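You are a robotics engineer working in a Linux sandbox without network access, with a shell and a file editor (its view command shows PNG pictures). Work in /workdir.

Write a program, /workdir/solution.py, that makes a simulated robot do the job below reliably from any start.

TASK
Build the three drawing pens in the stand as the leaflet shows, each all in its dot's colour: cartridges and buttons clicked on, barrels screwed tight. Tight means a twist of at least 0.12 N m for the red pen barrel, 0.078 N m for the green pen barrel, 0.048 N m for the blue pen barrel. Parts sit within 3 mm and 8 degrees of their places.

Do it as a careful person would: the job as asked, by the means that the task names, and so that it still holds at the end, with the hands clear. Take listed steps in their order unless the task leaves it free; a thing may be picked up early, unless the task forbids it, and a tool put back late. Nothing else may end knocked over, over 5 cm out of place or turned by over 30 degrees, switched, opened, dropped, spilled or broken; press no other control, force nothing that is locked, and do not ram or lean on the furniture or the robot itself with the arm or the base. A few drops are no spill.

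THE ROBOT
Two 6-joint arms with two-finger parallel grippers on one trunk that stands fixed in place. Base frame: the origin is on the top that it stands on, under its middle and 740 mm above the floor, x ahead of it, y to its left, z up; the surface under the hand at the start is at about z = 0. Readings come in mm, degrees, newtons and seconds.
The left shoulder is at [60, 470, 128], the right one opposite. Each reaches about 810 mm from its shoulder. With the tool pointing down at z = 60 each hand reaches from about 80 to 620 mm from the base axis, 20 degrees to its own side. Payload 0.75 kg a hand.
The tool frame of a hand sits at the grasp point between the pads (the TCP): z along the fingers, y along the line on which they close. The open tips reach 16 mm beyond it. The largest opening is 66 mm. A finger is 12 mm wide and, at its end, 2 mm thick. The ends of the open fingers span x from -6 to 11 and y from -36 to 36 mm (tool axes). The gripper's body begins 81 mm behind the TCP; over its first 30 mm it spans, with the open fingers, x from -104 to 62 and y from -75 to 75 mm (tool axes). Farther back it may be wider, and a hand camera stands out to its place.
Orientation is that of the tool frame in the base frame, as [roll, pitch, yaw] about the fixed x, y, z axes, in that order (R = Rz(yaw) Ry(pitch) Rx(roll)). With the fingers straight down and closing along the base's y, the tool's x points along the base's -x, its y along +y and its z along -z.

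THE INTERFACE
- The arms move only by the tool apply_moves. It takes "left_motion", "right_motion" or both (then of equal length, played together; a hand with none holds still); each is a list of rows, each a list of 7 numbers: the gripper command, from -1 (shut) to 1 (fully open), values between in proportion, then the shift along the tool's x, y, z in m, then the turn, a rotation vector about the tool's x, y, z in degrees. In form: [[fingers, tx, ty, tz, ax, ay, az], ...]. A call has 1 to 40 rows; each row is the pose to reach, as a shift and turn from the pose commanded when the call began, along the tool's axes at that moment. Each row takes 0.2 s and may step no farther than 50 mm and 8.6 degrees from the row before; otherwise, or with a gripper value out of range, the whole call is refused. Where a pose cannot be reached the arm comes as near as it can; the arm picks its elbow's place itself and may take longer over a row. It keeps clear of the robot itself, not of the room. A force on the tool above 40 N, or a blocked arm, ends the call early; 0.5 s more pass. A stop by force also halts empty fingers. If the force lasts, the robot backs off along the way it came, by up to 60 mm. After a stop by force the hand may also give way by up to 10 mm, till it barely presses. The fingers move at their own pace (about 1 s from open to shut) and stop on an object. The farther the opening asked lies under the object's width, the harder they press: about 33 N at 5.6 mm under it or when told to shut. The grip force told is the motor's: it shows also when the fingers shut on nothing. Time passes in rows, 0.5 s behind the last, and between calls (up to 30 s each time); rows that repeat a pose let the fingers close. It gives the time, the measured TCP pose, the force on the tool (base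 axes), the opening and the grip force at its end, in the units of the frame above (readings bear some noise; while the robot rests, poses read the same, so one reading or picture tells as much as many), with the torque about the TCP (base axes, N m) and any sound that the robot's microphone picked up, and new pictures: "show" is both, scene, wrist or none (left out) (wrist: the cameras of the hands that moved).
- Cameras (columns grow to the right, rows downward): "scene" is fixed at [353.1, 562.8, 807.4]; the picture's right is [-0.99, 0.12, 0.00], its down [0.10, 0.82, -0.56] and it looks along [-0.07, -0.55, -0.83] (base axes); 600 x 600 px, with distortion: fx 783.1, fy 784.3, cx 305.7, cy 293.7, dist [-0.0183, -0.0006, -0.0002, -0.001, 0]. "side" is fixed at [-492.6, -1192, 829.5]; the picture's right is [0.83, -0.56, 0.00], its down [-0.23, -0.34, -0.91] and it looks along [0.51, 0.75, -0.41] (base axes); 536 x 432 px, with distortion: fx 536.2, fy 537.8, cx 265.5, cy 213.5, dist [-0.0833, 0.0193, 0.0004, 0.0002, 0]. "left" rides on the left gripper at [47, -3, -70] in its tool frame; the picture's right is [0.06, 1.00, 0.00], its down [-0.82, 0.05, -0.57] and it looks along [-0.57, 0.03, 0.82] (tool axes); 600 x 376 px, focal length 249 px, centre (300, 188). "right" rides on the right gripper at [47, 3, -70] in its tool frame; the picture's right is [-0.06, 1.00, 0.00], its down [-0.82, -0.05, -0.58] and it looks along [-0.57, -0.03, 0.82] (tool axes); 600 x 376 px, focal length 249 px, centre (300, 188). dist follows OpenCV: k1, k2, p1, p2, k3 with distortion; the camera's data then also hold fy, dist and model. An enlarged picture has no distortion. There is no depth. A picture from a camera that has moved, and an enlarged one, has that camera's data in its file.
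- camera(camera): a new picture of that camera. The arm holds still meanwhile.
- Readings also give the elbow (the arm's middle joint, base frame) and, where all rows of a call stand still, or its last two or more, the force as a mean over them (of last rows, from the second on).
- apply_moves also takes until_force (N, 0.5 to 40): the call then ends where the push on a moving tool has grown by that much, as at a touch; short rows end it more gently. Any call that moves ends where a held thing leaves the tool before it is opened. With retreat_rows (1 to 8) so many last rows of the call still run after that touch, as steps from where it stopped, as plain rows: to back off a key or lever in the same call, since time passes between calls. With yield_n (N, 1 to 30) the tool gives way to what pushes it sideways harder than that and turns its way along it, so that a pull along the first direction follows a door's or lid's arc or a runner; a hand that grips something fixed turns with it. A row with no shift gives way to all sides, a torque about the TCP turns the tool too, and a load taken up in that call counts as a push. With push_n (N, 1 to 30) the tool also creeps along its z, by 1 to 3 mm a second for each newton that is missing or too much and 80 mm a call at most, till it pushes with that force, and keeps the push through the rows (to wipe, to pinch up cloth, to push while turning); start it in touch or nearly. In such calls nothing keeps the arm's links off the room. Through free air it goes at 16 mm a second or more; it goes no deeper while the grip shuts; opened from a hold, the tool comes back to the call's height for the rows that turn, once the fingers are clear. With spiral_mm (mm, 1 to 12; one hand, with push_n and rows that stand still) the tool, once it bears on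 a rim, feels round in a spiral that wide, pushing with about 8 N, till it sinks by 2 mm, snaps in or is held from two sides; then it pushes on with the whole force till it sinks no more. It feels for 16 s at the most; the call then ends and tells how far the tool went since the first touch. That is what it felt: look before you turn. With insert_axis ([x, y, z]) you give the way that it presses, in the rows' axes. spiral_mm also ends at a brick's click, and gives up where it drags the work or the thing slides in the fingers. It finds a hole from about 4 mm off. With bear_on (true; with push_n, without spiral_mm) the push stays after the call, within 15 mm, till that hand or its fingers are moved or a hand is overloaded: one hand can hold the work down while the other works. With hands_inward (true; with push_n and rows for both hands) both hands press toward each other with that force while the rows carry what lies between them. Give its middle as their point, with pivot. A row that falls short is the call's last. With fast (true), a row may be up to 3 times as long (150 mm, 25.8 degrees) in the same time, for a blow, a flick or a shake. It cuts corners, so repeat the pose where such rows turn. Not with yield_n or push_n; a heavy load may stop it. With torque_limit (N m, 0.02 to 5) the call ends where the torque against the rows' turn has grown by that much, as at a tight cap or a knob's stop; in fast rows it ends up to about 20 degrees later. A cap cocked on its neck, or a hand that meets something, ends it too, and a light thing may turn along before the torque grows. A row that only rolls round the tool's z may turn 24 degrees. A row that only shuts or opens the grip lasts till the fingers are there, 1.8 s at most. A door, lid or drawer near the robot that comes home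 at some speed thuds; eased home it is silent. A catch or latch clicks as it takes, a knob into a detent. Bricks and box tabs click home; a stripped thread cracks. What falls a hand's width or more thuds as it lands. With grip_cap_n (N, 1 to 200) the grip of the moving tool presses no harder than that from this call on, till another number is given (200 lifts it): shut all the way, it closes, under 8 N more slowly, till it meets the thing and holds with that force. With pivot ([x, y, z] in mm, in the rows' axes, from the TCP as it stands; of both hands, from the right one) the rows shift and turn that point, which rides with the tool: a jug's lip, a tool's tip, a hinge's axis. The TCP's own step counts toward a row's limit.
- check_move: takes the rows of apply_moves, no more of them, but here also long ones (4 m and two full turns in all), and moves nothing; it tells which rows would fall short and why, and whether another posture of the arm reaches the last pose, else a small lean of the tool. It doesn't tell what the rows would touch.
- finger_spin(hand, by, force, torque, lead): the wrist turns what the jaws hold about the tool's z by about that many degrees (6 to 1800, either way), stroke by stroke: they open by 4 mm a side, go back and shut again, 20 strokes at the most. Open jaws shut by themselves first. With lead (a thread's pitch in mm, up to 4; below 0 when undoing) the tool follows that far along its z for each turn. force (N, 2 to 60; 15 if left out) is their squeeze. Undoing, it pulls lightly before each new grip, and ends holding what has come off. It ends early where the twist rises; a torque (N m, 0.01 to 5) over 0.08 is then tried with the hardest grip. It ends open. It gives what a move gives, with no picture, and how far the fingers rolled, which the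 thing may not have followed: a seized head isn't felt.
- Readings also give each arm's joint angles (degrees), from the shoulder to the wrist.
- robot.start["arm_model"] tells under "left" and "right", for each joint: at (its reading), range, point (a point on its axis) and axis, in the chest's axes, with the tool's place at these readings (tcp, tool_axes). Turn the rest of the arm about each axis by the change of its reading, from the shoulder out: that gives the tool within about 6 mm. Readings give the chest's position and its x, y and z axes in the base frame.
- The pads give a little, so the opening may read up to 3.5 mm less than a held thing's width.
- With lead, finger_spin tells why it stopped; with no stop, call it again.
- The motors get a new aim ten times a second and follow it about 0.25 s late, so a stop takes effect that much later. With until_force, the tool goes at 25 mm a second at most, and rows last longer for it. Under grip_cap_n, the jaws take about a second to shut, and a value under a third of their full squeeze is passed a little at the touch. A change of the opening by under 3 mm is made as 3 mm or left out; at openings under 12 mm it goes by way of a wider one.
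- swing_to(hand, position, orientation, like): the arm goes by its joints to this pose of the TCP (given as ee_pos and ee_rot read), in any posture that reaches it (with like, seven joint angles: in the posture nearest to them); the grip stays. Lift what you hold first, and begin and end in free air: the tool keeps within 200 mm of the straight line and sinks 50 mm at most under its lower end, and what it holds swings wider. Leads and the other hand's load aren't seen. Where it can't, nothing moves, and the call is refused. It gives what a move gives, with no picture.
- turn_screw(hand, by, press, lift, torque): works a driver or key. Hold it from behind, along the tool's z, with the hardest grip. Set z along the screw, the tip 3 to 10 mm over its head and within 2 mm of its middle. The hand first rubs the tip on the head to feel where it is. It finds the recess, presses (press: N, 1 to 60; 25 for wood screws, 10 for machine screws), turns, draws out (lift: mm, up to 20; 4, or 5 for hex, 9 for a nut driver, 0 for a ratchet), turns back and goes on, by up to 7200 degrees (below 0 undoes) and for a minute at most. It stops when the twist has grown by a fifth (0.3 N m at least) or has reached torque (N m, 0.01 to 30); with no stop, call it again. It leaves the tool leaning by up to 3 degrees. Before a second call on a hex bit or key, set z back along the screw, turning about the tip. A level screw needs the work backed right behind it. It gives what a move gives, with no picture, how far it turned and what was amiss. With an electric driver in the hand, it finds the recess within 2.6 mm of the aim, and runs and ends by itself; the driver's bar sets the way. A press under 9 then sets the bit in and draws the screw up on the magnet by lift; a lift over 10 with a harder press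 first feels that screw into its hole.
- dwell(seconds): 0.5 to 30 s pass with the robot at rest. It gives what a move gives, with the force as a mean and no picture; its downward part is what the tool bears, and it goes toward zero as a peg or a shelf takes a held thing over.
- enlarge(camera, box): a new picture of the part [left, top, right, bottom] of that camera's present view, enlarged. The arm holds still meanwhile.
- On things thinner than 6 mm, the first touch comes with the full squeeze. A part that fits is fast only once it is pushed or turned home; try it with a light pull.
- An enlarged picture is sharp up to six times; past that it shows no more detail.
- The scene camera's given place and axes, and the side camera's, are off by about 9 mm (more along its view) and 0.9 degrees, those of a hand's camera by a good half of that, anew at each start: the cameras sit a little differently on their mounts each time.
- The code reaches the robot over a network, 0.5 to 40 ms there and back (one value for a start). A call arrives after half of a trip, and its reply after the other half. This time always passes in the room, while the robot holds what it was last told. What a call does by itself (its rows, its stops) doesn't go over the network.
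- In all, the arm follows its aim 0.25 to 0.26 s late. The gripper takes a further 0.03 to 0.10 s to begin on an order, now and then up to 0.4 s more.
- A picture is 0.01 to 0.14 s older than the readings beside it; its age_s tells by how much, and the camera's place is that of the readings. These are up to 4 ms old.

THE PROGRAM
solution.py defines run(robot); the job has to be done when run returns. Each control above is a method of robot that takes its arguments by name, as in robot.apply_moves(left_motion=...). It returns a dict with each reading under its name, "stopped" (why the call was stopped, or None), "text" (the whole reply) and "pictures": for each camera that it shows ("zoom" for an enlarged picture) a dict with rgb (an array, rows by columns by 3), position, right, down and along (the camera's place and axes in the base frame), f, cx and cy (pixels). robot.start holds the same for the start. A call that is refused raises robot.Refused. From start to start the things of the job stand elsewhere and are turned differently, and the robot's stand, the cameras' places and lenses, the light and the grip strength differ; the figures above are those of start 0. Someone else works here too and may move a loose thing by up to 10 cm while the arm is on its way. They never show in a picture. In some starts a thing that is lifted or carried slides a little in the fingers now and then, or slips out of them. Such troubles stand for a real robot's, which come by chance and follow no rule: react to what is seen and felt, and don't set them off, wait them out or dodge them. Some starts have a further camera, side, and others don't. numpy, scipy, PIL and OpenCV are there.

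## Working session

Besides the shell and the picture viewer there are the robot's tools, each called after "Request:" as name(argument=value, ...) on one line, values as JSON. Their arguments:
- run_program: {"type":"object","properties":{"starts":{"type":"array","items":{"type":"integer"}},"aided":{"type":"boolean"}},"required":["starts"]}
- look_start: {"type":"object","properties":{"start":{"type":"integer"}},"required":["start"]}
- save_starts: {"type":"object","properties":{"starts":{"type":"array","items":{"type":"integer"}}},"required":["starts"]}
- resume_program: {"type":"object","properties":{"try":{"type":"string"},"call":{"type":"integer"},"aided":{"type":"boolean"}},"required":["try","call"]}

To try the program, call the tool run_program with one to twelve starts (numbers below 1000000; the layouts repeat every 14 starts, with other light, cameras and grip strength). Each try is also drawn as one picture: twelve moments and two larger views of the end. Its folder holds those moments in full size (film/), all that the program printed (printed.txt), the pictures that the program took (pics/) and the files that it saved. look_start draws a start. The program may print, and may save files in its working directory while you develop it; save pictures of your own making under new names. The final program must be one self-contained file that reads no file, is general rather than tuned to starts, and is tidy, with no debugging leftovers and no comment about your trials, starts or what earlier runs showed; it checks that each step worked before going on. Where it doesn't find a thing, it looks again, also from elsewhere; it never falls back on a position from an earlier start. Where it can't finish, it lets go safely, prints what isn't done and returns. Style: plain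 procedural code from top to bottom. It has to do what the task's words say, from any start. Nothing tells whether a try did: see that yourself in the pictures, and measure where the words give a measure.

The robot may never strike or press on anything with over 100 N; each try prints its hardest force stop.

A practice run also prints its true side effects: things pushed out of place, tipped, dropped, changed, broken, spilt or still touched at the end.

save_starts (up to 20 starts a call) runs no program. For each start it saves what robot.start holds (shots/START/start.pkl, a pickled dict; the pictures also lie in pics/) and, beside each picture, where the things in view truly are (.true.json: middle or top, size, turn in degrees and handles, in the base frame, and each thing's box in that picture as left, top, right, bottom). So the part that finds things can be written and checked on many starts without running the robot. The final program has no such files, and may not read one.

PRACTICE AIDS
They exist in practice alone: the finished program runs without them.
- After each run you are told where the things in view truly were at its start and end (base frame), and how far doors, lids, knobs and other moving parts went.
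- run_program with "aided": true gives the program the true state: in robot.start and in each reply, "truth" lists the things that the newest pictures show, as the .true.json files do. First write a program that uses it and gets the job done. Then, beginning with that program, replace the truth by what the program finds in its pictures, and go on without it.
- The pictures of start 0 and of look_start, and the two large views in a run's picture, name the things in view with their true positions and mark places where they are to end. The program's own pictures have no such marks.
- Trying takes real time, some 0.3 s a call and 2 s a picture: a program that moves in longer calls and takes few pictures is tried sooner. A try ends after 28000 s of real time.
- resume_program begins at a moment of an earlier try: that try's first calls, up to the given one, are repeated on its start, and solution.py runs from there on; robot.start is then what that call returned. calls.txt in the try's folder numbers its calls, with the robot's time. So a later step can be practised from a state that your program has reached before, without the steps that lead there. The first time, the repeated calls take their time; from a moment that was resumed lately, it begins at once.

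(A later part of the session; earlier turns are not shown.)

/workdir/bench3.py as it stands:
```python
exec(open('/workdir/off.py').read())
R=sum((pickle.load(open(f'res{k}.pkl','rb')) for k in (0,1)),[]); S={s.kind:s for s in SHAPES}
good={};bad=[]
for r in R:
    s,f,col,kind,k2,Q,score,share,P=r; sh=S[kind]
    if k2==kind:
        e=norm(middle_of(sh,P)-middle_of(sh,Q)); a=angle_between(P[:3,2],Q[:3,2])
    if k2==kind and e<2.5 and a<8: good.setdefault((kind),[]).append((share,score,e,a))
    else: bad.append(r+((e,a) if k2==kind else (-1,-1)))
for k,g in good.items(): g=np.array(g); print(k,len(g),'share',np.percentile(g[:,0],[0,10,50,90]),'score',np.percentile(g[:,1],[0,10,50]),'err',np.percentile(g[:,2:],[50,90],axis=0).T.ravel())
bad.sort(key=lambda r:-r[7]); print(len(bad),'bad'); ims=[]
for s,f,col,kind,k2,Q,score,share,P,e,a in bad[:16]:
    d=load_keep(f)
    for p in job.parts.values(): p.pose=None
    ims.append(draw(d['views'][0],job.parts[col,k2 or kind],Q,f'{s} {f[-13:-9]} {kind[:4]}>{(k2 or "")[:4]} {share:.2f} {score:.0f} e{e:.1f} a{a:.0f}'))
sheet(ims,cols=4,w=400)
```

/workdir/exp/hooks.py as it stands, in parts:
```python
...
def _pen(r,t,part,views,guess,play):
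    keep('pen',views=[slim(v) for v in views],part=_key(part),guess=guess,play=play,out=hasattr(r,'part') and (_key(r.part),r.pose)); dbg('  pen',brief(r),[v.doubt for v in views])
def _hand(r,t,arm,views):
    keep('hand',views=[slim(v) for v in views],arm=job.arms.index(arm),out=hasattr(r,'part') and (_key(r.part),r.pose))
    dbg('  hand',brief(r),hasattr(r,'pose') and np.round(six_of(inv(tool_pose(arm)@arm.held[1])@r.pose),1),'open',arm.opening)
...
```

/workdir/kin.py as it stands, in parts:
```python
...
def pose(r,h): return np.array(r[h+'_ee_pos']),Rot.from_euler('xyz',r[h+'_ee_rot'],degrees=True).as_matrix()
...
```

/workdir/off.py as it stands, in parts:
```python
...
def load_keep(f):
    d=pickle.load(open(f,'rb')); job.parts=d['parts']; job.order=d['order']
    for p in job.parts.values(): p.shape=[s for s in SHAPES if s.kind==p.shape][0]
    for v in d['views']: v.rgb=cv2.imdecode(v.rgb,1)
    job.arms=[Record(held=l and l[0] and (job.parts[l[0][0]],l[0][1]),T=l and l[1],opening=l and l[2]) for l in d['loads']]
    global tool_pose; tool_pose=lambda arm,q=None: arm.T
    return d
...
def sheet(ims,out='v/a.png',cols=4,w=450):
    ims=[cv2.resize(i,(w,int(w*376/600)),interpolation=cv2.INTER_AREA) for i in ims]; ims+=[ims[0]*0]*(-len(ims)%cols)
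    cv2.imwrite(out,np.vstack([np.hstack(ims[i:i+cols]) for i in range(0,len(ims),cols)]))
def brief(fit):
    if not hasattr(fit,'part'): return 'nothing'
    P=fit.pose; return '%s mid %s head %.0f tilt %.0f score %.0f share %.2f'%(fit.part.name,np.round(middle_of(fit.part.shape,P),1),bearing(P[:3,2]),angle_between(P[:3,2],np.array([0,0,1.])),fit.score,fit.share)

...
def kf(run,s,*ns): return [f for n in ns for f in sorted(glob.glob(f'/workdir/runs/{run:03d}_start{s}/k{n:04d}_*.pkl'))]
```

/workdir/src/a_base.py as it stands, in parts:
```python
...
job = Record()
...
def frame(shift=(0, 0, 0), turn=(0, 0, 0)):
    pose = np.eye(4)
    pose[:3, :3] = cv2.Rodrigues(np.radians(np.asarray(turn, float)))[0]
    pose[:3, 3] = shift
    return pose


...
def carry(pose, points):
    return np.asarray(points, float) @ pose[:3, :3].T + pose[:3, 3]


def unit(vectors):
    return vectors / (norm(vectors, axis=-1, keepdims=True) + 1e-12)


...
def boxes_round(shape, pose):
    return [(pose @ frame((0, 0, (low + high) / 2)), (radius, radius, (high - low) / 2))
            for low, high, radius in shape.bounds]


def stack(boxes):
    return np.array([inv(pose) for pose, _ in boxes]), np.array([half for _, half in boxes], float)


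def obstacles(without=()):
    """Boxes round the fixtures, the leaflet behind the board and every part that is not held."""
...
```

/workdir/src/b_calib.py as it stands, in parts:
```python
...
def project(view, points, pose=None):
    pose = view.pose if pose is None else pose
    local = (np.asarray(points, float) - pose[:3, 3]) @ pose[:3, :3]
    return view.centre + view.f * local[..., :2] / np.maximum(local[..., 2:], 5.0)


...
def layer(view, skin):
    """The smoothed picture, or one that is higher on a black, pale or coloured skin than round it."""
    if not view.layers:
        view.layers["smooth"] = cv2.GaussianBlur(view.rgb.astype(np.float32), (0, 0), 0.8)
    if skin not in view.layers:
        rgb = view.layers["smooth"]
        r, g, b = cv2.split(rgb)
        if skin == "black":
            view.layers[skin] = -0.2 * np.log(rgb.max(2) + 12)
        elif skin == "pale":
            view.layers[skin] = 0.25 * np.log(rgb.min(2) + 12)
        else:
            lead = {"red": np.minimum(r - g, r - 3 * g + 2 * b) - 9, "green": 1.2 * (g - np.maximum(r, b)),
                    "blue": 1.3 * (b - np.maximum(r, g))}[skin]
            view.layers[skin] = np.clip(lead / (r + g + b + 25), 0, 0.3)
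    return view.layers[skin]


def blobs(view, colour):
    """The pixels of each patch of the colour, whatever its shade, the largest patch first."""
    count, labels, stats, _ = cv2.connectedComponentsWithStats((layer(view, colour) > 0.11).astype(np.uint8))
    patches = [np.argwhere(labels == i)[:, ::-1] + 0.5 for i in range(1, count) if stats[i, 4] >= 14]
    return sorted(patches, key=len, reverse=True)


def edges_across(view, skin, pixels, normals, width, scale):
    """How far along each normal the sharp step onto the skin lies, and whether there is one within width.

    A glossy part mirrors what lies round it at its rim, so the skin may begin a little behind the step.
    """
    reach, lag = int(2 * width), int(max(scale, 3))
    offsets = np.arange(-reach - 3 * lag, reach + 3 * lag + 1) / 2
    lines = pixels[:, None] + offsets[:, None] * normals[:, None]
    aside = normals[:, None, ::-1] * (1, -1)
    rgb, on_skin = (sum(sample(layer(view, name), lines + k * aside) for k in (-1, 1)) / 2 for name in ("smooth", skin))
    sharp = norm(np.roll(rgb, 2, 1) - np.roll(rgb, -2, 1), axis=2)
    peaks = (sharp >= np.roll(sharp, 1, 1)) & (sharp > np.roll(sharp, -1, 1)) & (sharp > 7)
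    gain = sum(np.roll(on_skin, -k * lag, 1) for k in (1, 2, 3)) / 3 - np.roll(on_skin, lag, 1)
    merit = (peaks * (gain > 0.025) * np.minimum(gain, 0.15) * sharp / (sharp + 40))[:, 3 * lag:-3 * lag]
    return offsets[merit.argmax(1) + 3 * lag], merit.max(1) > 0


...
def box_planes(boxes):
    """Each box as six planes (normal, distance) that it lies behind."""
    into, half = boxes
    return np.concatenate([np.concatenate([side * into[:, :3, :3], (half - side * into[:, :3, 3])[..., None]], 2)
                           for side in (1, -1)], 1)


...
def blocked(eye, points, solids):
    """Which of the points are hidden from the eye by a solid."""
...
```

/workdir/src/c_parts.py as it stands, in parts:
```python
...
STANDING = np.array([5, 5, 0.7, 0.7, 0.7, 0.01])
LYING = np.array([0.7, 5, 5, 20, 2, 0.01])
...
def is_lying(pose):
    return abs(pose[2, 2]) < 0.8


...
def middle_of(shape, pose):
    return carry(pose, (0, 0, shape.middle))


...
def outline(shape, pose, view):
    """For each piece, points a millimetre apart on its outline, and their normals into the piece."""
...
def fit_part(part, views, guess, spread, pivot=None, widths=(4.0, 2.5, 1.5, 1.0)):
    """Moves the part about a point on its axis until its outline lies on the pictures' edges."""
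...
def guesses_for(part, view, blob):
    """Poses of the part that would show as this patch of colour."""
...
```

View /workdir/v/a.png

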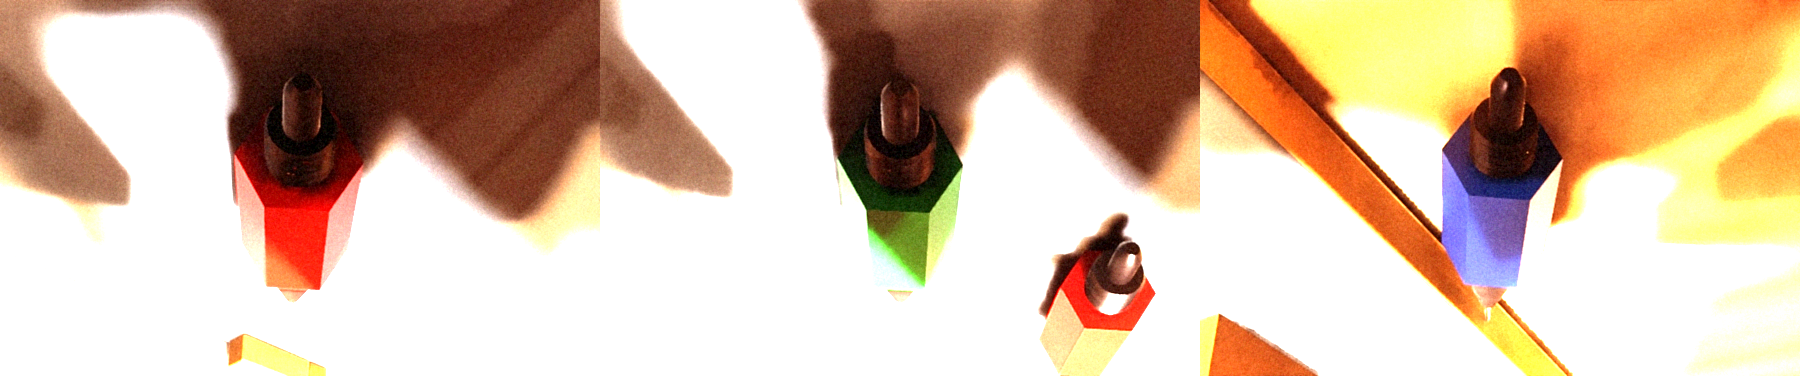

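```bash
cd /workdir && cat bench2.py; cat lib.py; ls runs/029_start1/k*_pen.pkl runs/029_start3/k*_pen.pkl | wc -l;  ls runs/029_start*/k*_hand.pkl | wc -l; ls runs/029_start*/k*_rest*.pkl | wc -l; grep -v "rest \|roll " runs/029_start1/log.txt | tail -n 75 | cut -c1-200
```

```text
exec(open('/workdir/off.py').read())
C=[c for c in pickle.load(open('cases.pkl','rb')) if c[3]]
k=int(sys.argv[1]); R=[]
for s,f,col,kind,P in C[k::2]:
    d=load_keep(f); v=d['views'][0]
    for p in job.parts.values(): p.pose=None
    B=[b for b in blobs(v,col) if len(b)>100]
    if not B: R.append((s,f,col,kind,None,None,0,0,P)); continue
    b=min(B,key=lambda b:norm(b.mean(0)-v.size/2)/len(b)**.5)[::7]
    fit=fit_resting([v],[g for p in job.parts.values() if p.colour==col for g in guesses_for(p,v,b)])
    R.append((s,f,col,kind,fit.part.shape.kind,fit.pose,fit.score,fit.share*fit.whole,P))
pickle.dump(R,open(f'res{k}.pkl','wb'))
import pickle, numpy as np, types, glob, sys
np.set_printoptions(precision=2,suppress=True,linewidth=200)
for _f in sorted(glob.glob('/workdir/src/*.py')): exec(open(_f).read())
27
13
328
[693 t1714] BEGIN red nib unit
[693 t1714] plan red nib unit left DETOUR merit -1.8 tilt 90 q [-70.  19. 104.  -0.  58.  67.] cpu 0.5
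[696 t1723] plan red nib unit left final merit -1.6 tilt 45 q [-38.  33.  85. -41.  84. -58.] cpu 0.0
[707 t1741] searched, missing []
[707 t1741] plan red nib unit left final merit -1.6 tilt 45 q [-38.  33.  85. -41.  84. -58.] cpu 0.0
[715 t1760] searched, missing []
[715 t1760] plan red nib unit left final merit -1.6 tilt 45 q [-38.  33.  85. -41.  84. -58.] cpu 0.0
[723 t1782] searched, missing []
[723 t1782] plan red nib unit left final merit -1.6 tilt 45 q [-38.  33.  85. -42.  84. -58.] cpu 0.0
[728 t1794] SETBACK in pick_up the red nib unit does not stay where it was seen
[728 t1794] clear hand left
[730 t1796] clear hand right
[731 t1797] BEGIN green nib unit
[731 t1797] plan green nib unit left final merit -1.7 tilt 50 q [-79.  43.  71.  46.  89.  58.] cpu 0.0
[743 t1822] searched, missing []
[743 t1822] plan green nib unit left final merit -1.7 tilt 50 q [-79.  43.  71.  46.  89.  58.] cpu 0.0
[755 t1862] searched, missing []
[755 t1862] plan green nib unit left final merit -1.7 tilt 50 q [-79.  43.  71.  46.  89.  58.] cpu 0.0
[768 t1902] searched, missing []
[768 t1902] plan green nib unit left final merit -1.7 tilt 50 q [-79.  43.  71.  46.  89.  58.] cpu 0.0
[781 t1943] searched, missing []
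[781 t1943] plan green nib unit left final merit -1.7 tilt 50 q [-79.  43.  71.  46.  89.  58.] cpu 0.0
[794 t1971] picked 15.8
[798 t1988]   post [-0.67  0.7  -0.26] dist 185 cpu 0.6
[801 t1989]   hand green nib unit o [ 8.  -0.8 83.8] mid [ 8.  -0.9 94.8] ax [ 0.1 -0.2] head -57 sc 121 sh [0.81 0.83] shift [ 0.  -0.   0.1  0. ] cut [ 1.  -0.3  0.7 -0.2 -0.  -0.3] open 15.8
[814 t2000]   peck IN n 13 [-0.3  0.6  2.4] [ 0.3 -0.9]
[818 t2004]   press False n 4 [-0.   0.3  0.2] [-0.8 -0.7]
[824 t2008]   pen green nib unit o [ 8.6 -0.4 39. ] mid [ 8.4 -0.2 50. ] ax [-1.3  1.1] head 140 sc 67 sh [0.61 0.79] shift [ 0.1 -0.   0.   0. ] [0.3, 0.3]
[824 t2008]   inspect -0.0
[824 t2008] DONE green nib unit
[824 t2008] BEGIN blue nib unit
[824 t2008] plan blue nib unit left final merit -4.5 tilt 50 q [-76.  26. 102.  72.  36.  76.] cpu 0.0
[836 t2038] searched, missing []
[836 t2038] plan blue nib unit left final merit -4.5 tilt 50 q [-76.  25. 102.  72.  36.  76.] cpu 0.0
[844 t2057] searched, missing []
[844 t2057] plan blue nib unit left final merit -4.5 tilt 50 q [-76.  25. 102.  72.  36.  76.] cpu 0.0
[853 t2075] searched, missing []
[853 t2075] plan blue nib unit left final merit -4.5 tilt 50 q [-76.  25. 102.  72.  36.  76.] cpu 0.0
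[861 t2093] searched, missing []
[861 t2093] plan blue nib unit left final merit -4.5 tilt 50 q [-76.  25. 102.  72.  36.  76.] cpu 0.0
[866 t2102] SETBACK in pick_up the blue nib unit does not stay where it was seen
[866 t2102] clear hand left
[868 t2105] clear hand right
[869 t2105] BEGIN green cartridge
[869 t2105] plan green cartridge left final merit -0.0 tilt 0 q [-60.  30.  69.  -0.  81.  -3.] cpu 0.2
[879 t2118] picked 7.2
[882 t2131]   post [-0.02  0.96 -0.29] dist 240 cpu 0.5
[887 t2132]   pen green nib unit o [ 8.2 -0.6 39.1] mid [ 8.2 -0.2 50.1] ax [-0.   1.8] head 91 sc 73 sh [0.62 0.78] shift [-0.  0.  0.  0.] [0.3, 0.3]
[887 t2132]   hand green cartridge o [ 8.5  1.1 88.5] mid [  8.6   0.7 116.5] ax [ 0.2 -0.7] head -75 sc 48 sh [0.6  0.73] shift [ 0.  0.  0. -0.] cut [-2.5 -0.1  1.4 -0.   0.4  0. ] open 7.2
[891 t2136]   peck IN n 4 [ 0.5 -0.8  5.2] [ 0.2 -0.5]
   [893 t2138 apply_moves]  ['heard: snap']
[893 t2138]   press True n 2 [ 0.1 -0.2  0.2] [-0.1 -0. ]
[899 t2142]   pen green cartridge o [ 8.1  0.2 67.2] mid [ 8.2 -0.3 95.2] ax [ 0.3 -1.1] head -76 sc 142 sh [0.89 0.86] shift [ 0.1  0.1  0.2 -0.1] [0.3, 0.3]
[899 t2142]   inspect 0.2
[899 t2142] DONE green cartridge
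[899 t2142] BEGIN green barrel
[899 t2142] plan green barrel right final merit -1.0 tilt 15 q [  67.   33.   62.   -8.   71. -153.] cpu 0.2
[915 t2166] picked 13.2
[918 t2182]   post [-0.08 -0.96 -0.25] dist 190 cpu 0.6
[923 t2183]   pen green cartridge o [ 8.3 -0.2 66.8] mid [ 8.4 -1.6 94.8] ax [ 0.1 -2.8] head -88 sc 94 sh [0.67 0.83] shift [-0.1 -0.   0.1 -0. ] [0.3, 0.3]
[923 t2183]   hand green barrel o [  7.6  -0.7 134.5] mid [  7.7   0.1 172.5] ax [0.1 1.2] head 87 sc 54 sh [0.23 0.82] shift [-0.  0.  0. -0.] cut [ 1.9 -0.5  1.5  0.8 -0.9  0.1] open 13.2
[928 t2188]   peck IN n 5 [ 1.4  1.1 50.4] [-0.2  0.5]
[932 t2194]   press False n 4 [0.4 3.9 4.2] [-0.5 -0.3]
[938 t2198]   pen green barrel o [ 8.2  0.5 64.4] mid [  8.1   0.2 102.4] ax [-0.2 -0.4] head -112 sc 145 sh [0.43 0.88] shift [ 0.   0.  -0.1 -0.1] [0.3, 1.0]
[938 t2198]   inspect 3.4
[947 t2230]   pen green barrel o [ 8.2 -0.2 65.1] mid [  8.1   0.  103.1] ax [-0.   0.3] head 99 sc 37 sh [0.62] shift [ 0. -0.] [0.2]
[951 t2234]   grip left 12.7 [  8.13   0.67 124.16]
[958 t2254]   pen green barrel o [ 8.  -0.5 64.5] mid [  8.   -0.5 102.5] ax [-0.1  0.1] head 142 sc 45 sh [0.66] shift [ 0. -0.] [0.2]
[961 t2257]   grip left 13.0 [  7.52   0.39 123.28]
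[968 t2277]   pen green barrel o [ 8.1 -0.6 63.7] mid [  8.1  -0.6 101.7] ax [-0. -0.] head -156 sc 44 sh [0.65] shift [-0. -0.] [0.2]
[973 t2282]   grip left 13.0 [  7.4    0.52 122.21]
[980 t2303]   pen green barrel o [ 8.1 -0.5 62.7] mid [  8.1  -0.5 100.7] ax [-0.1  0. ] head 144 sc 44 sh [0.65] shift [-0. -0.] [0.2]
[986 t2308]   grip left 13.0 [  7.98  -0.76 124.94]
   [987 t2320 apply_moves] stopped in row 35 (left hand): the torque grew by the amount asked; the commanded pose is now the measured one []
[991 t2324]   tighten 0.133 wanted 0.126
```

```bash
cd /workdir && python3 - <<'E'
import re
p='src/b_calib.py'; s=open(p).read()
s=s.replace('''        view.layers["smooth"] = cv2.GaussianBlur(view.rgb.astype(np.float32), (0, 0), 0.8)
''','''        view.layers["smooth"] = cv2.GaussianBlur(view.rgb.astype(np.float32), (0, 0), 0.8)
        view.layers["evened"] = 18 * np.sqrt(view.layers["smooth"] + 3)
''')
s=s.replace('for name in ("smooth", skin))','for name in ("evened", skin))')
s=s.replace('"""The smoothed picture, or one that is higher on a black, pale or coloured skin than round it."""','"""The picture with its shadows brightened, or one that is higher on a black, pale or coloured skin."""')
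open(p,'w').write(s)
E
cat > bench4.py <<'E'
exec(open('/workdir/off.py').read())
import random
fs=sorted(glob.glob('runs/029_start*/k*_pen.pkl'))+sorted(glob.glob('runs/029_start*/k*_hand.pkl'))+sorted(glob.glob('runs/029_start*/k*_rest2.pkl'))[::4]
rng=np.random.default_rng(0); G={};B={}
for f in fs:
    d=load_keep(f)
    if not d['out']: continue
    part=job.parts[d['out'][0]]; P=d['out'][1]; kind=f.split('_')[-1][:-4]+' '+part.shape.kind
    fit=fit_part(part,d['views'],P,np.array([1,1,1,1,1,.01]),widths=(1.5,1))
    G.setdefault(kind,[]).append(fit.shares)
    for k in range(2):
        Q=frame(np.r_[unit(rng.normal(size=2))*25,0])@P
        b=fit_part(part,d['views'],Q,np.array([3,3,3,3,3,.01]))
        if norm(b.pose[:3,3]-P[:3,3])>6: B.setdefault(kind,[]).append(b.shares)
for k in G:
    print(k,len(G[k]))
    for j in range(2):
        g=[x[j] for x in G[k] if len(x)>j]; b=[x[j] for x in B.get(k,[]) if len(x)>j]
        if g: print('   view',j,'good',np.percentile(g,[0,25,50,100]),'bad',np.percentile(b,[50,90,100]) if b else '')
E
python3 bench4.py; git status >/dev/null 2>&1 || (git init -q . && printf 'runs\nshots\nv\npics\n*.pkl\n__pycache__\nstart0\n' > .gitignore && git add -A && git commit -qm "state" && echo committed)
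```

```text
pen nib unit 11
   view 0 good [0.43 0.5  0.61 0.74] bad [0.   0.05 0.36]
   view 1 good [0.6  0.69 0.7  0.86] bad [0.12 0.23 0.29]
pen cartridge 6
   view 0 good [0.58 0.67 0.77 0.88] bad [0.   0.08 0.14]
   view 1 good [0.75 0.83 0.87 0.94] bad [0.03 0.18 0.74]
pen barrel 10
   view 0 good [0.45 0.67 0.68 0.86] bad [0.06 0.17 0.32]
   view 1 good [0.79 0.81 0.83 0.86] bad [0.03 0.32 0.44]
hand nib unit 4
   view 0 good [0.76 0.77 0.78 0.8 ] bad [0.   0.1  0.22]
   view 1 good [0.75 0.76 0.78 0.85] bad [0.08 0.19 0.31]
hand cartridge 7
   view 0 good [0.56 0.6  0.61 0.74] bad [0.   0.11 0.13]
   view 1 good [0.82 0.84 0.87 0.95] bad [0.09 0.57 0.72]
hand barrel 2
   view 0 good [0.25 0.37 0.49 0.74] bad [0.08 0.19 0.2 ]
   view 1 good [0.77 0.78 0.79 0.82] bad [0.02 0.04 0.05]
rest2 nib unit 20
   view 0 good [0.44 0.48 0.5  0.73] bad [0.04 0.13 0.16]
   view 1 good [0.67 0.74 0.79 0.83] bad [0.04 0.11 0.25]
rest2 cartridge 1
   view 0 good [0.91 0.91 0.91 0.91] bad [0. 0. 0.]
   view 1 good [0.91 0.91 0.91 0.91] bad [0. 0. 0.]
rest2 barrel 1
   view 0 good [0.76 0.76 0.76 0.76] bad [0. 0. 0.]
   view 1 good [0.95 0.95 0.95 0.95] bad [0.12 0.2  0.22]bash: git: command not found
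```

```bash
cd /workdir && cat >> off.py <<'E'
def diag(view,part,pose,text=''):
    im=np.ascontiguousarray((16*np.sqrt(view.rgb[...,::-1].astype(np.float32))).clip(0,255).astype(np.uint8))
    loads=[b for a in job.arms if a.held is not None and a.held[0] is not part for b in boxes_round(a.held[0].shape,a.T@a.held[1])]
    solids=np.vstack([box_planes(obstacles([o for o in job.parts.values() if o is part or (o.begun and o.colour==part.colour and o.shape.seat<part.shape.seat)])),view.hands]+([box_planes(stack(loads))] if loads else []))
    scale=view.f/norm(middle_of(part.shape,pose)-view.pose[:3,3])
    for skin,pts,n in outline(part.shape,pose,view):
        if len(pts):
            W=carry(pose,pts); hid=blocked(view.pose[:3,3],W,solids); px=project(view,W)
            off,there=edges_across(view,part.colour if skin=='colour' else skin,px,n,max(.8*scale,2.),scale)
            for p,h,o,t in zip(px,hid,off,there):
                c=(128,128,128) if h else (255,0,255) if not t else (255,255,0) if abs(o)<.4*scale+.4 else (0,255,255)
                cv2.circle(im,(int((p[0]-.5)*16),int((p[1]-.5)*16)),20,c,-1,cv2.LINE_AA,4)
    cv2.putText(im,text,(4,370),0,.55,(0,0,0),3); cv2.putText(im,text,(4,370),0,.55,(0,255,255),1); return im
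def showd(files,out='v/a.png',cols=3,w=600,nv=2):
    ims=[]
    for f in files:
        d=load_keep(f)
        for v in d['views'][:nv]: ims.append(diag(v,job.parts[d['out'][0]],d['out'][1],f.split('start')[1][:-4]))
    sheet(ims,out,cols,w)
E
cat > t22.py <<'E'
exec(open('/workdir/off.py').read())
showd(kf(29,1,102,176,238,923,824,938,887)[:9],nv=1)
E
python3 t22.py
```

```text
(no output)
```

View /workdir/v/a.png

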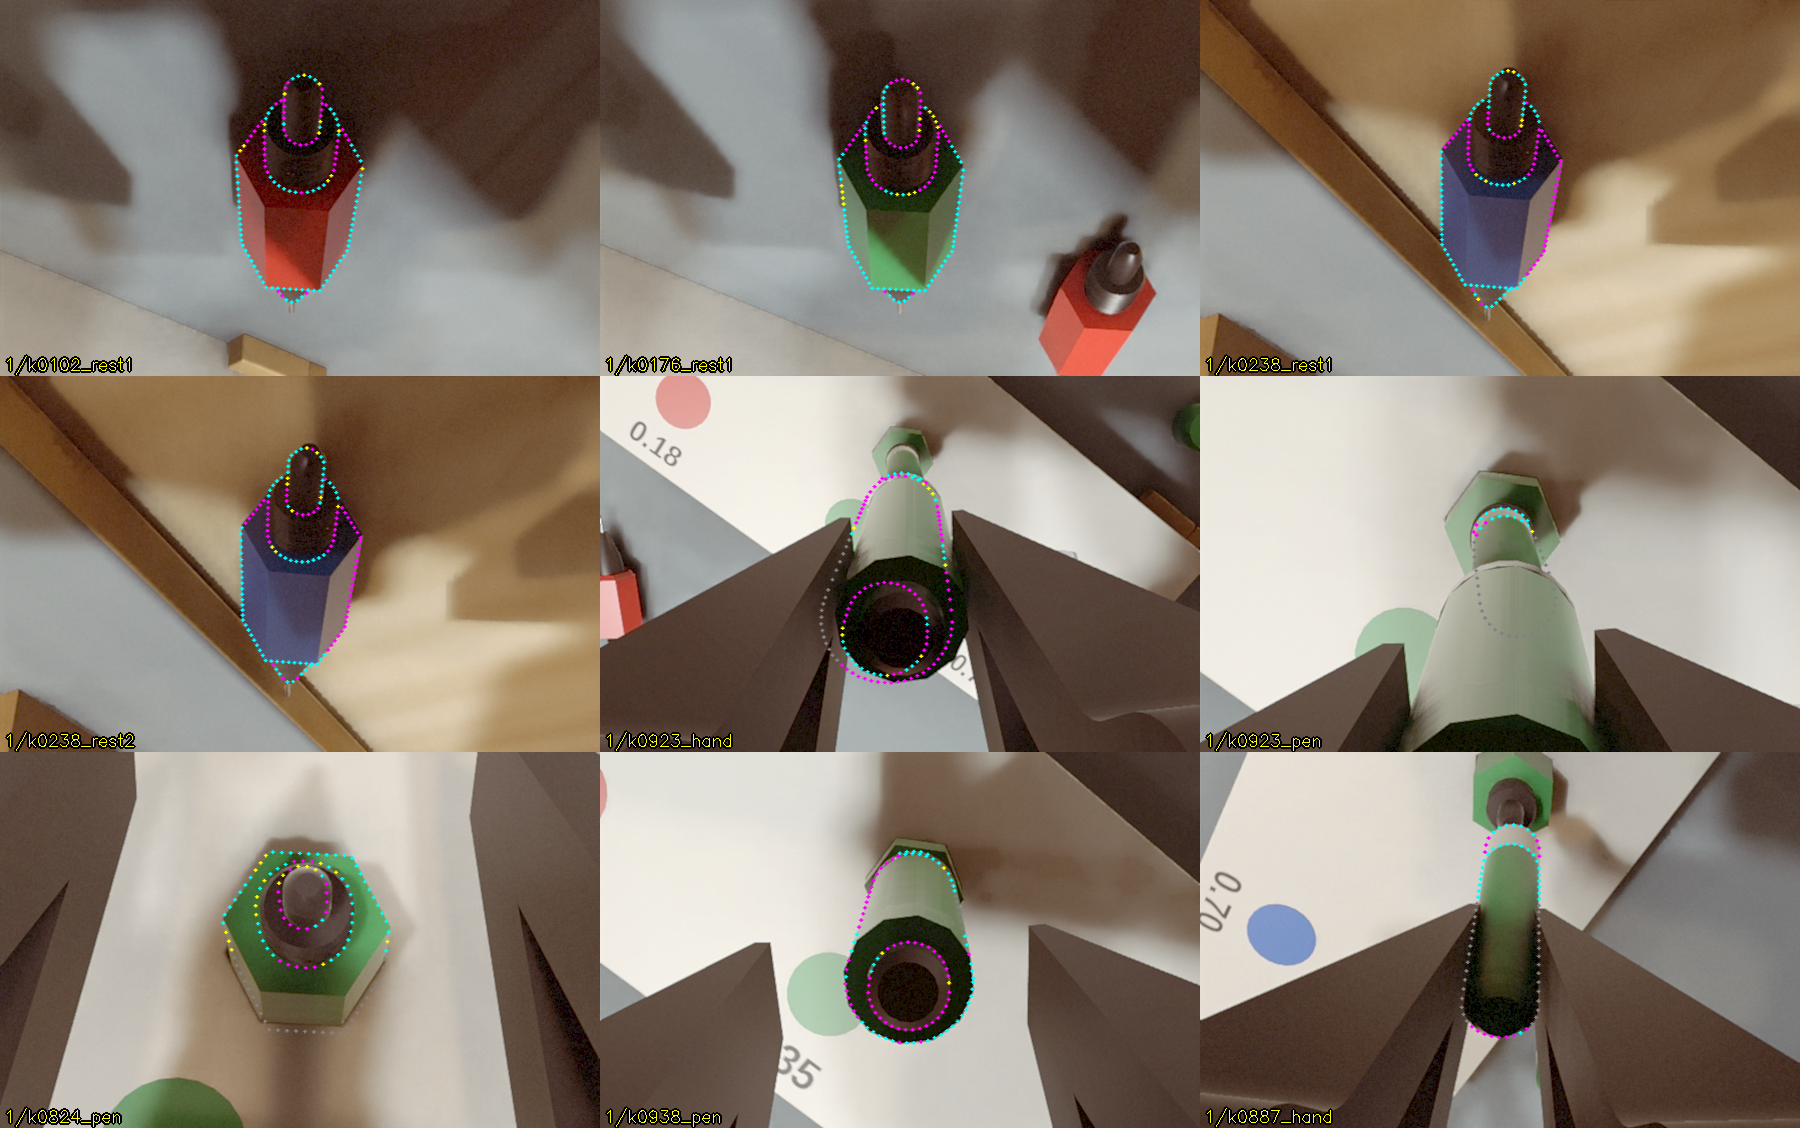

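```bash
cd /workdir && cp -r src src_v1 && python3 - <<'E'
p='src/b_calib.py'; s=open(p).read()
s=s.replace('''    merit = (peaks * (gain > 0.025) * np.minimum(gain, 0.15) * sharp / (sharp + 40))[:, 3 * lag:-3 * lag]
''','''    gain = np.where(gain > 0.025, np.minimum(gain, 0.15), 0.02 * (sharp > TH) * (width < 1.6 * scale))
    merit = (peaks * gain * sharp / (sharp + 40))[:, 3 * lag:-3 * lag]
''')
open(p,'w').write(s)
E
for t in 10 16; do (sed "1a TH=$t" bench4.py > b4_$t.py; python3 b4_$t.py > b4_$t.txt) & done; wait; paste b4_10.txt b4_16.txt | column -t -s$'\t'
```

```text
bash: column: command not found
```

```bash
cd /workdir && cat b4_10.txt; echo; cat b4_16.txt
```

```text
pen nib unit 11
   view 0 good [0.49 0.65 0.76 0.88] bad [0.   0.12 0.41]
   view 1 good [0.71 0.77 0.81 0.9 ] bad [0.21 0.34 0.52]
pen cartridge 6
   view 0 good [0.79 0.81 0.86 0.9 ] bad [0.02 0.12 0.18]
   view 1 good [0.88 0.92 0.94 0.96] bad [0.13 0.48 0.81]
pen barrel 10
   view 0 good [0.87 0.91 0.91 0.94] bad [0.18 0.39 0.4 ]
   view 1 good [0.86 0.86 0.87 0.88] bad [0.09 0.39 0.51]
hand nib unit 4
   view 0 good [0.83 0.83 0.84 0.89] bad [0.   0.19 0.22]
   view 1 good [0.76 0.77 0.8  0.85] bad [0.24 0.36 0.38]
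hand cartridge 7
   view 0 good [0.66 0.78 0.84 0.88] bad [0.1  0.29 0.32]
   view 1 good [0.92 0.93 0.94 0.96] bad [0.36 0.65 0.74]
hand barrel 2
   view 0 good [0.48 0.6  0.71 0.95] bad [0.07 0.25 0.3 ]
   view 1 good [0.88 0.9  0.93 0.97] bad [0.23 0.38 0.38]
rest2 nib unit 20
   view 0 good [0.61 0.69 0.75 0.87] bad [0.12 0.23 0.29]
   view 1 good [0.7  0.83 0.87 0.94] bad [0.09 0.19 0.36]
rest2 cartridge 1
   view 0 good [0.91 0.91 0.91 0.91] bad [0.07 0.08 0.09]
   view 1 good [0.86 0.86 0.86 0.86] bad [0.02 0.03 0.03]
rest2 barrel 1
   view 0 good [0.88 0.88 0.88 0.88] bad [0.2  0.33 0.36]
   view 1 good [0.96 0.96 0.96 0.96] bad [0.13 0.22 0.24]

pen nib unit 11
   view 0 good [0.49 0.64 0.76 0.88] bad [0.   0.11 0.34]
   view 1 good [0.68 0.76 0.79 0.9 ] bad [0.18 0.3  0.46]
pen cartridge 6
   view 0 good [0.79 0.81 0.86 0.9 ] bad [0.01 0.12 0.17]
   view 1 good [0.88 0.91 0.94 0.95] bad [0.13 0.41 0.81]
pen barrel 10
   view 0 good [0.87 0.91 0.91 0.92] bad [0.14 0.36 0.39]
   view 1 good [0.86 0.87 0.87 0.89] bad [0.06 0.39 0.51]
hand nib unit 4
   view 0 good [0.81 0.83 0.84 0.89] bad [0.   0.19 0.22]
   view 1 good [0.77 0.77 0.8  0.85] bad [0.18 0.33 0.36]
hand cartridge 7
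   view 0 good [0.66 0.78 0.84 0.85] bad [0.03 0.24 0.3 ]
   view 1 good [0.92 0.93 0.94 0.96] bad [0.29 0.62 0.73]
hand barrel 2
   view 0 good [0.46 0.58 0.7  0.95] bad [0.07 0.2  0.22]
   view 1 good [0.88 0.9  0.92 0.97] bad [0.22 0.37 0.37]
rest2 nib unit 20
   view 0 good [0.56 0.66 0.7  0.81] bad [0.1  0.22 0.27]
   view 1 good [0.7  0.83 0.86 0.94] bad [0.08 0.18 0.32]
rest2 cartridge 1
   view 0 good [0.91 0.91 0.91 0.91] bad [0.07 0.08 0.09]
   view 1 good [0.86 0.86 0.86 0.86] bad [0.01 0.01 0.01]
rest2 barrel 1
   view 0 good [0.88 0.88 0.88 0.88] bad [0.09 0.12 0.13]
   view 1 good [0.96 0.96 0.96 0.96] bad [0.13 0.21 0.23]
```

```bash
cd /workdir && sed -i 's/(sharp > TH)/(sharp > 14)/' src/b_calib.py && rm b4_*; (python3 bench2.py 0 & python3 bench2.py 1; wait); python3 bench3.py
```

```text
barrel 45 share [0.   0.   0.91 0.96] score [ 28.99  63.21 105.94] err [0.44 1.61 0.22 0.37]
nib unit 34 share [0.   0.23 0.85 0.9 ] score [ 0.   67.75 92.27] err [0.49 1.11 2.05 3.06]
cartridge 62 share [0.   0.72 0.88 0.92] score [16.21 26.38 50.63] err [0.44 0.98 0.09 0.18]
button 33 share [0.   0.86 0.93 0.95] score [20.86 50.63 66.36] err [0.45 0.95 0.2  0.45]
41 bad
```

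View /workdir/v/a.png

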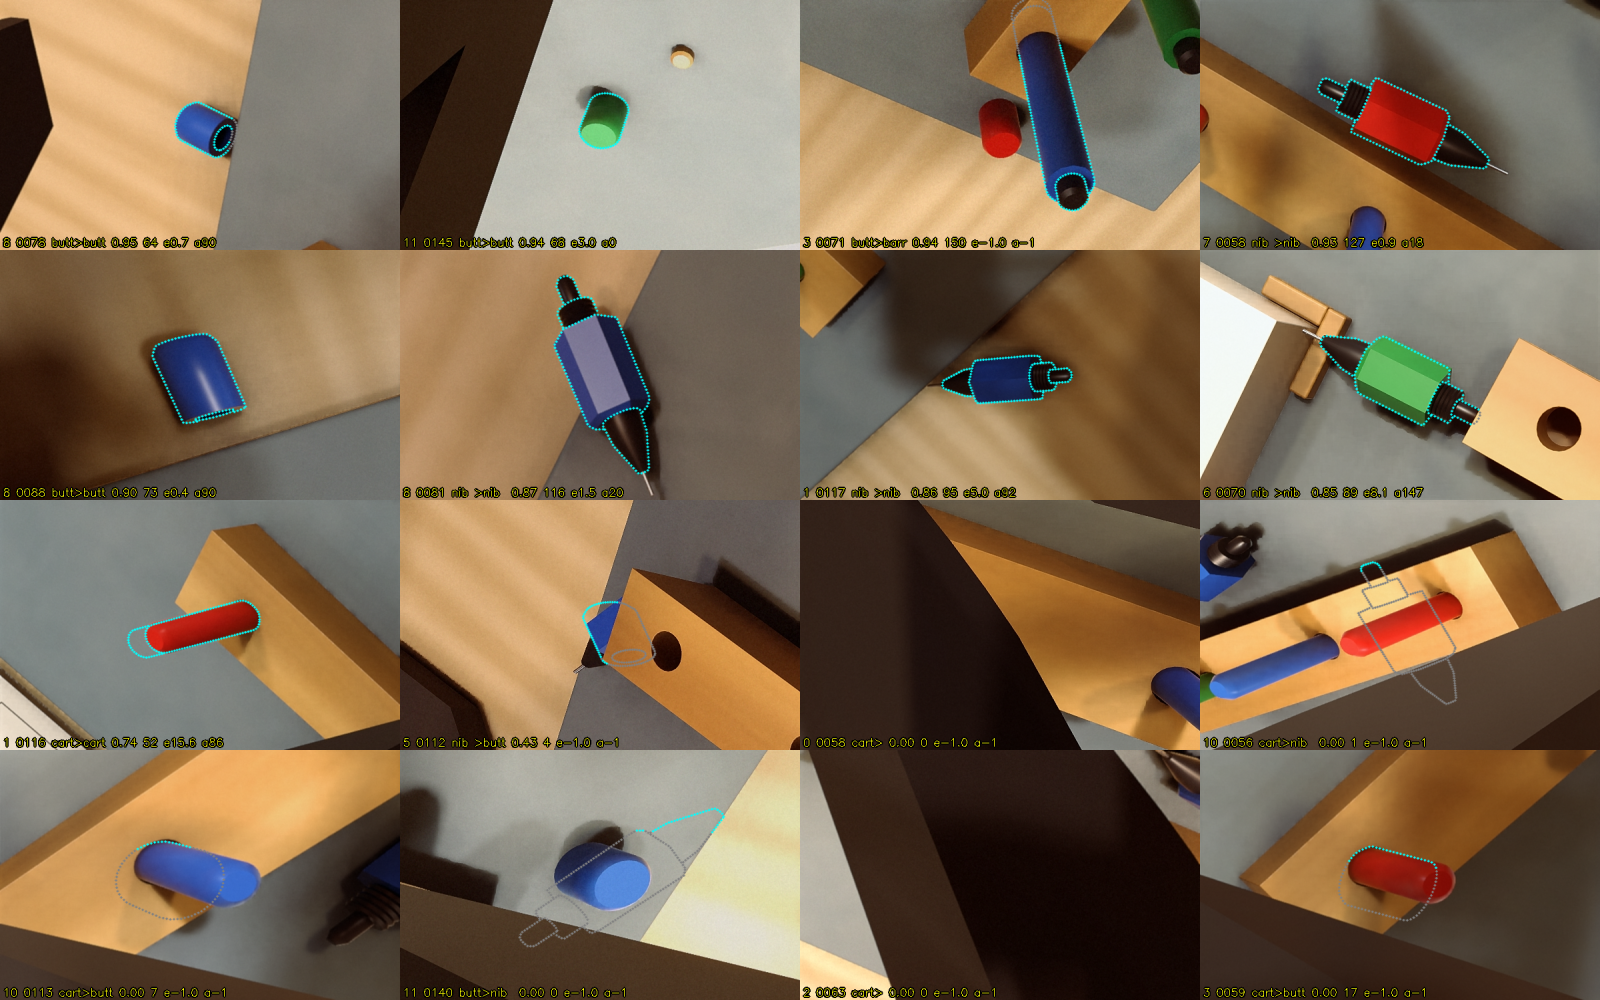

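```bash
cd /workdir && cat > t22.py <<'E'
exec(open('/workdir/off.py').read())
f=kf(28,1,116)[0]; d=load_keep(f); v=d['views'][0]
for p in job.parts.values(): p.pose=None
b=max(blobs(v,'red'),key=len)[::7]
p=job.parts['red','cartridge']
for _,g in guesses_for(p,v,b):
    fit=fit_part(p,[v],g,LYING if is_lying(g) else STANDING,widths=(5,3)); f2=fit_part(p,[v],fit.pose,LYING if is_lying(g) else STANDING)
    print(middle_of(p.shape,g),is_lying(g),brief(fit),'|',brief(f2))
allg=[g for p in job.parts.values() if p.colour=='red' for g in guesses_for(p,v,b)]
R=sorted((fit_part(p,[v],g,LYING if is_lying(g) else STANDING,widths=(5,3)) for p,g in allg),key=lambda f:-f.score)
for r in R[:7]: print(brief(r))
E
python3 t22.py
```

```text
[ 77.   152.39  16.5 ] True red cartridge mid [ 76.1 153.4  16.5] head 146 tilt 90 score 2 share 0.31 | red cartridge mid [ 76.1 153.5  16.5] head 146 tilt 90 score 3 share 0.35
[ 40.47 175.55  58.  ] False red cartridge mid [ 38.6 176.6  57.8] head -177 tilt 0 score 3 share 0.26 | red cartridge mid [ 36.4 177.6  57.7] head 113 tilt 0 score 5 share 0.34
[ 61.21 162.41  34.5 ] True red cartridge mid [ 60.2 163.2  34.4] head 148 tilt 87 score 42 share 0.69 | red cartridge mid [ 60.2 163.2  34.3] head 148 tilt 86 score 52 share 0.74
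[ 50. 170.  44.] False red cartridge mid [ 49.6 169.9  43.9] head 68 tilt 0 score 65 share 0.92 | red cartridge mid [ 49.6 169.6  43.8] head 62 tilt 0 score 16 share 0.57
red cartridge mid [ 49.6 169.9  43.9] head 68 tilt 0 score 65 share 0.92
red cartridge mid [ 60.2 163.2  34.4] head 148 tilt 87 score 42 share 0.69
red cartridge mid [ 38.6 176.6  57.8] head -177 tilt 0 score 3 share 0.26
red cartridge mid [ 76.1 153.4  16.5] head 146 tilt 90 score 2 share 0.31
red button mid [ 76.4 150.1  19.1] head 149 tilt 90 score 2 share 0.34
red barrel mid [ 54.9 163.3  36.9] head 149 tilt 90 score 2 share 0.19
red button mid [ 58.  161.4  37. ] head 149 tilt 90 score 2 share 0.27
```

```bash
cd /workdir && cat > t22.py <<'E'
exec(open('/workdir/off.py').read())
f=kf(28,1,116)[0]; d=load_keep(f); v=d['views'][0]
for p in job.parts.values(): p.pose=None
p=job.parts['red','cartridge']; g=frame((50,170,16))
fit=fit_part(p,[v],g,STANDING,widths=(5,3)); ims=[diag(v,p,fit.pose)]
print(brief(fit),fit.shifts,fit.pose[:3,2]*57.3,v.doubt)
for w in [(4,),(4,2.5),(4,2.5,1.5),(4,2.5,1.5,1)]:
    f2=fit_part(p,[v],fit.pose,STANDING,widths=w); print(w,brief(f2),f2.shifts,f2.pose[:3,2]*57.3); ims.append(diag(v,p,f2.pose))
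sheet(ims,cols=3,w=600)
E
python3 t22.py
```

```text
red cartridge mid [ 49.6 169.9  43.9] head 68 tilt 0 score 65 share 0.92 [[ 0.01 -0.03]] [ 0.03  0.06 57.3 ] 0.5
(4,) red cartridge mid [ 49.6 169.8  43.9] head 69 tilt 0 score 65 share 0.92 [[ 0.   -0.02]] [ 0.04  0.09 57.3 ]
(4, 2.5) red cartridge mid [ 49.7 169.8  43.8] head 70 tilt 0 score 65 share 0.92 [[ 0.   -0.04]] [ 0.04  0.12 57.3 ]
(4, 2.5, 1.5) red cartridge mid [ 49.8 169.7  43.7] head 72 tilt 0 score 70 share 0.94 [[ 0.01 -0.06]] [ 0.04  0.12 57.3 ]
(4, 2.5, 1.5, 1) red cartridge mid [ 49.6 169.6  43.8] head 62 tilt 0 score 16 share 0.57 [[ 0.   -0.04]] [ 0.09  0.17 57.3 ]
```

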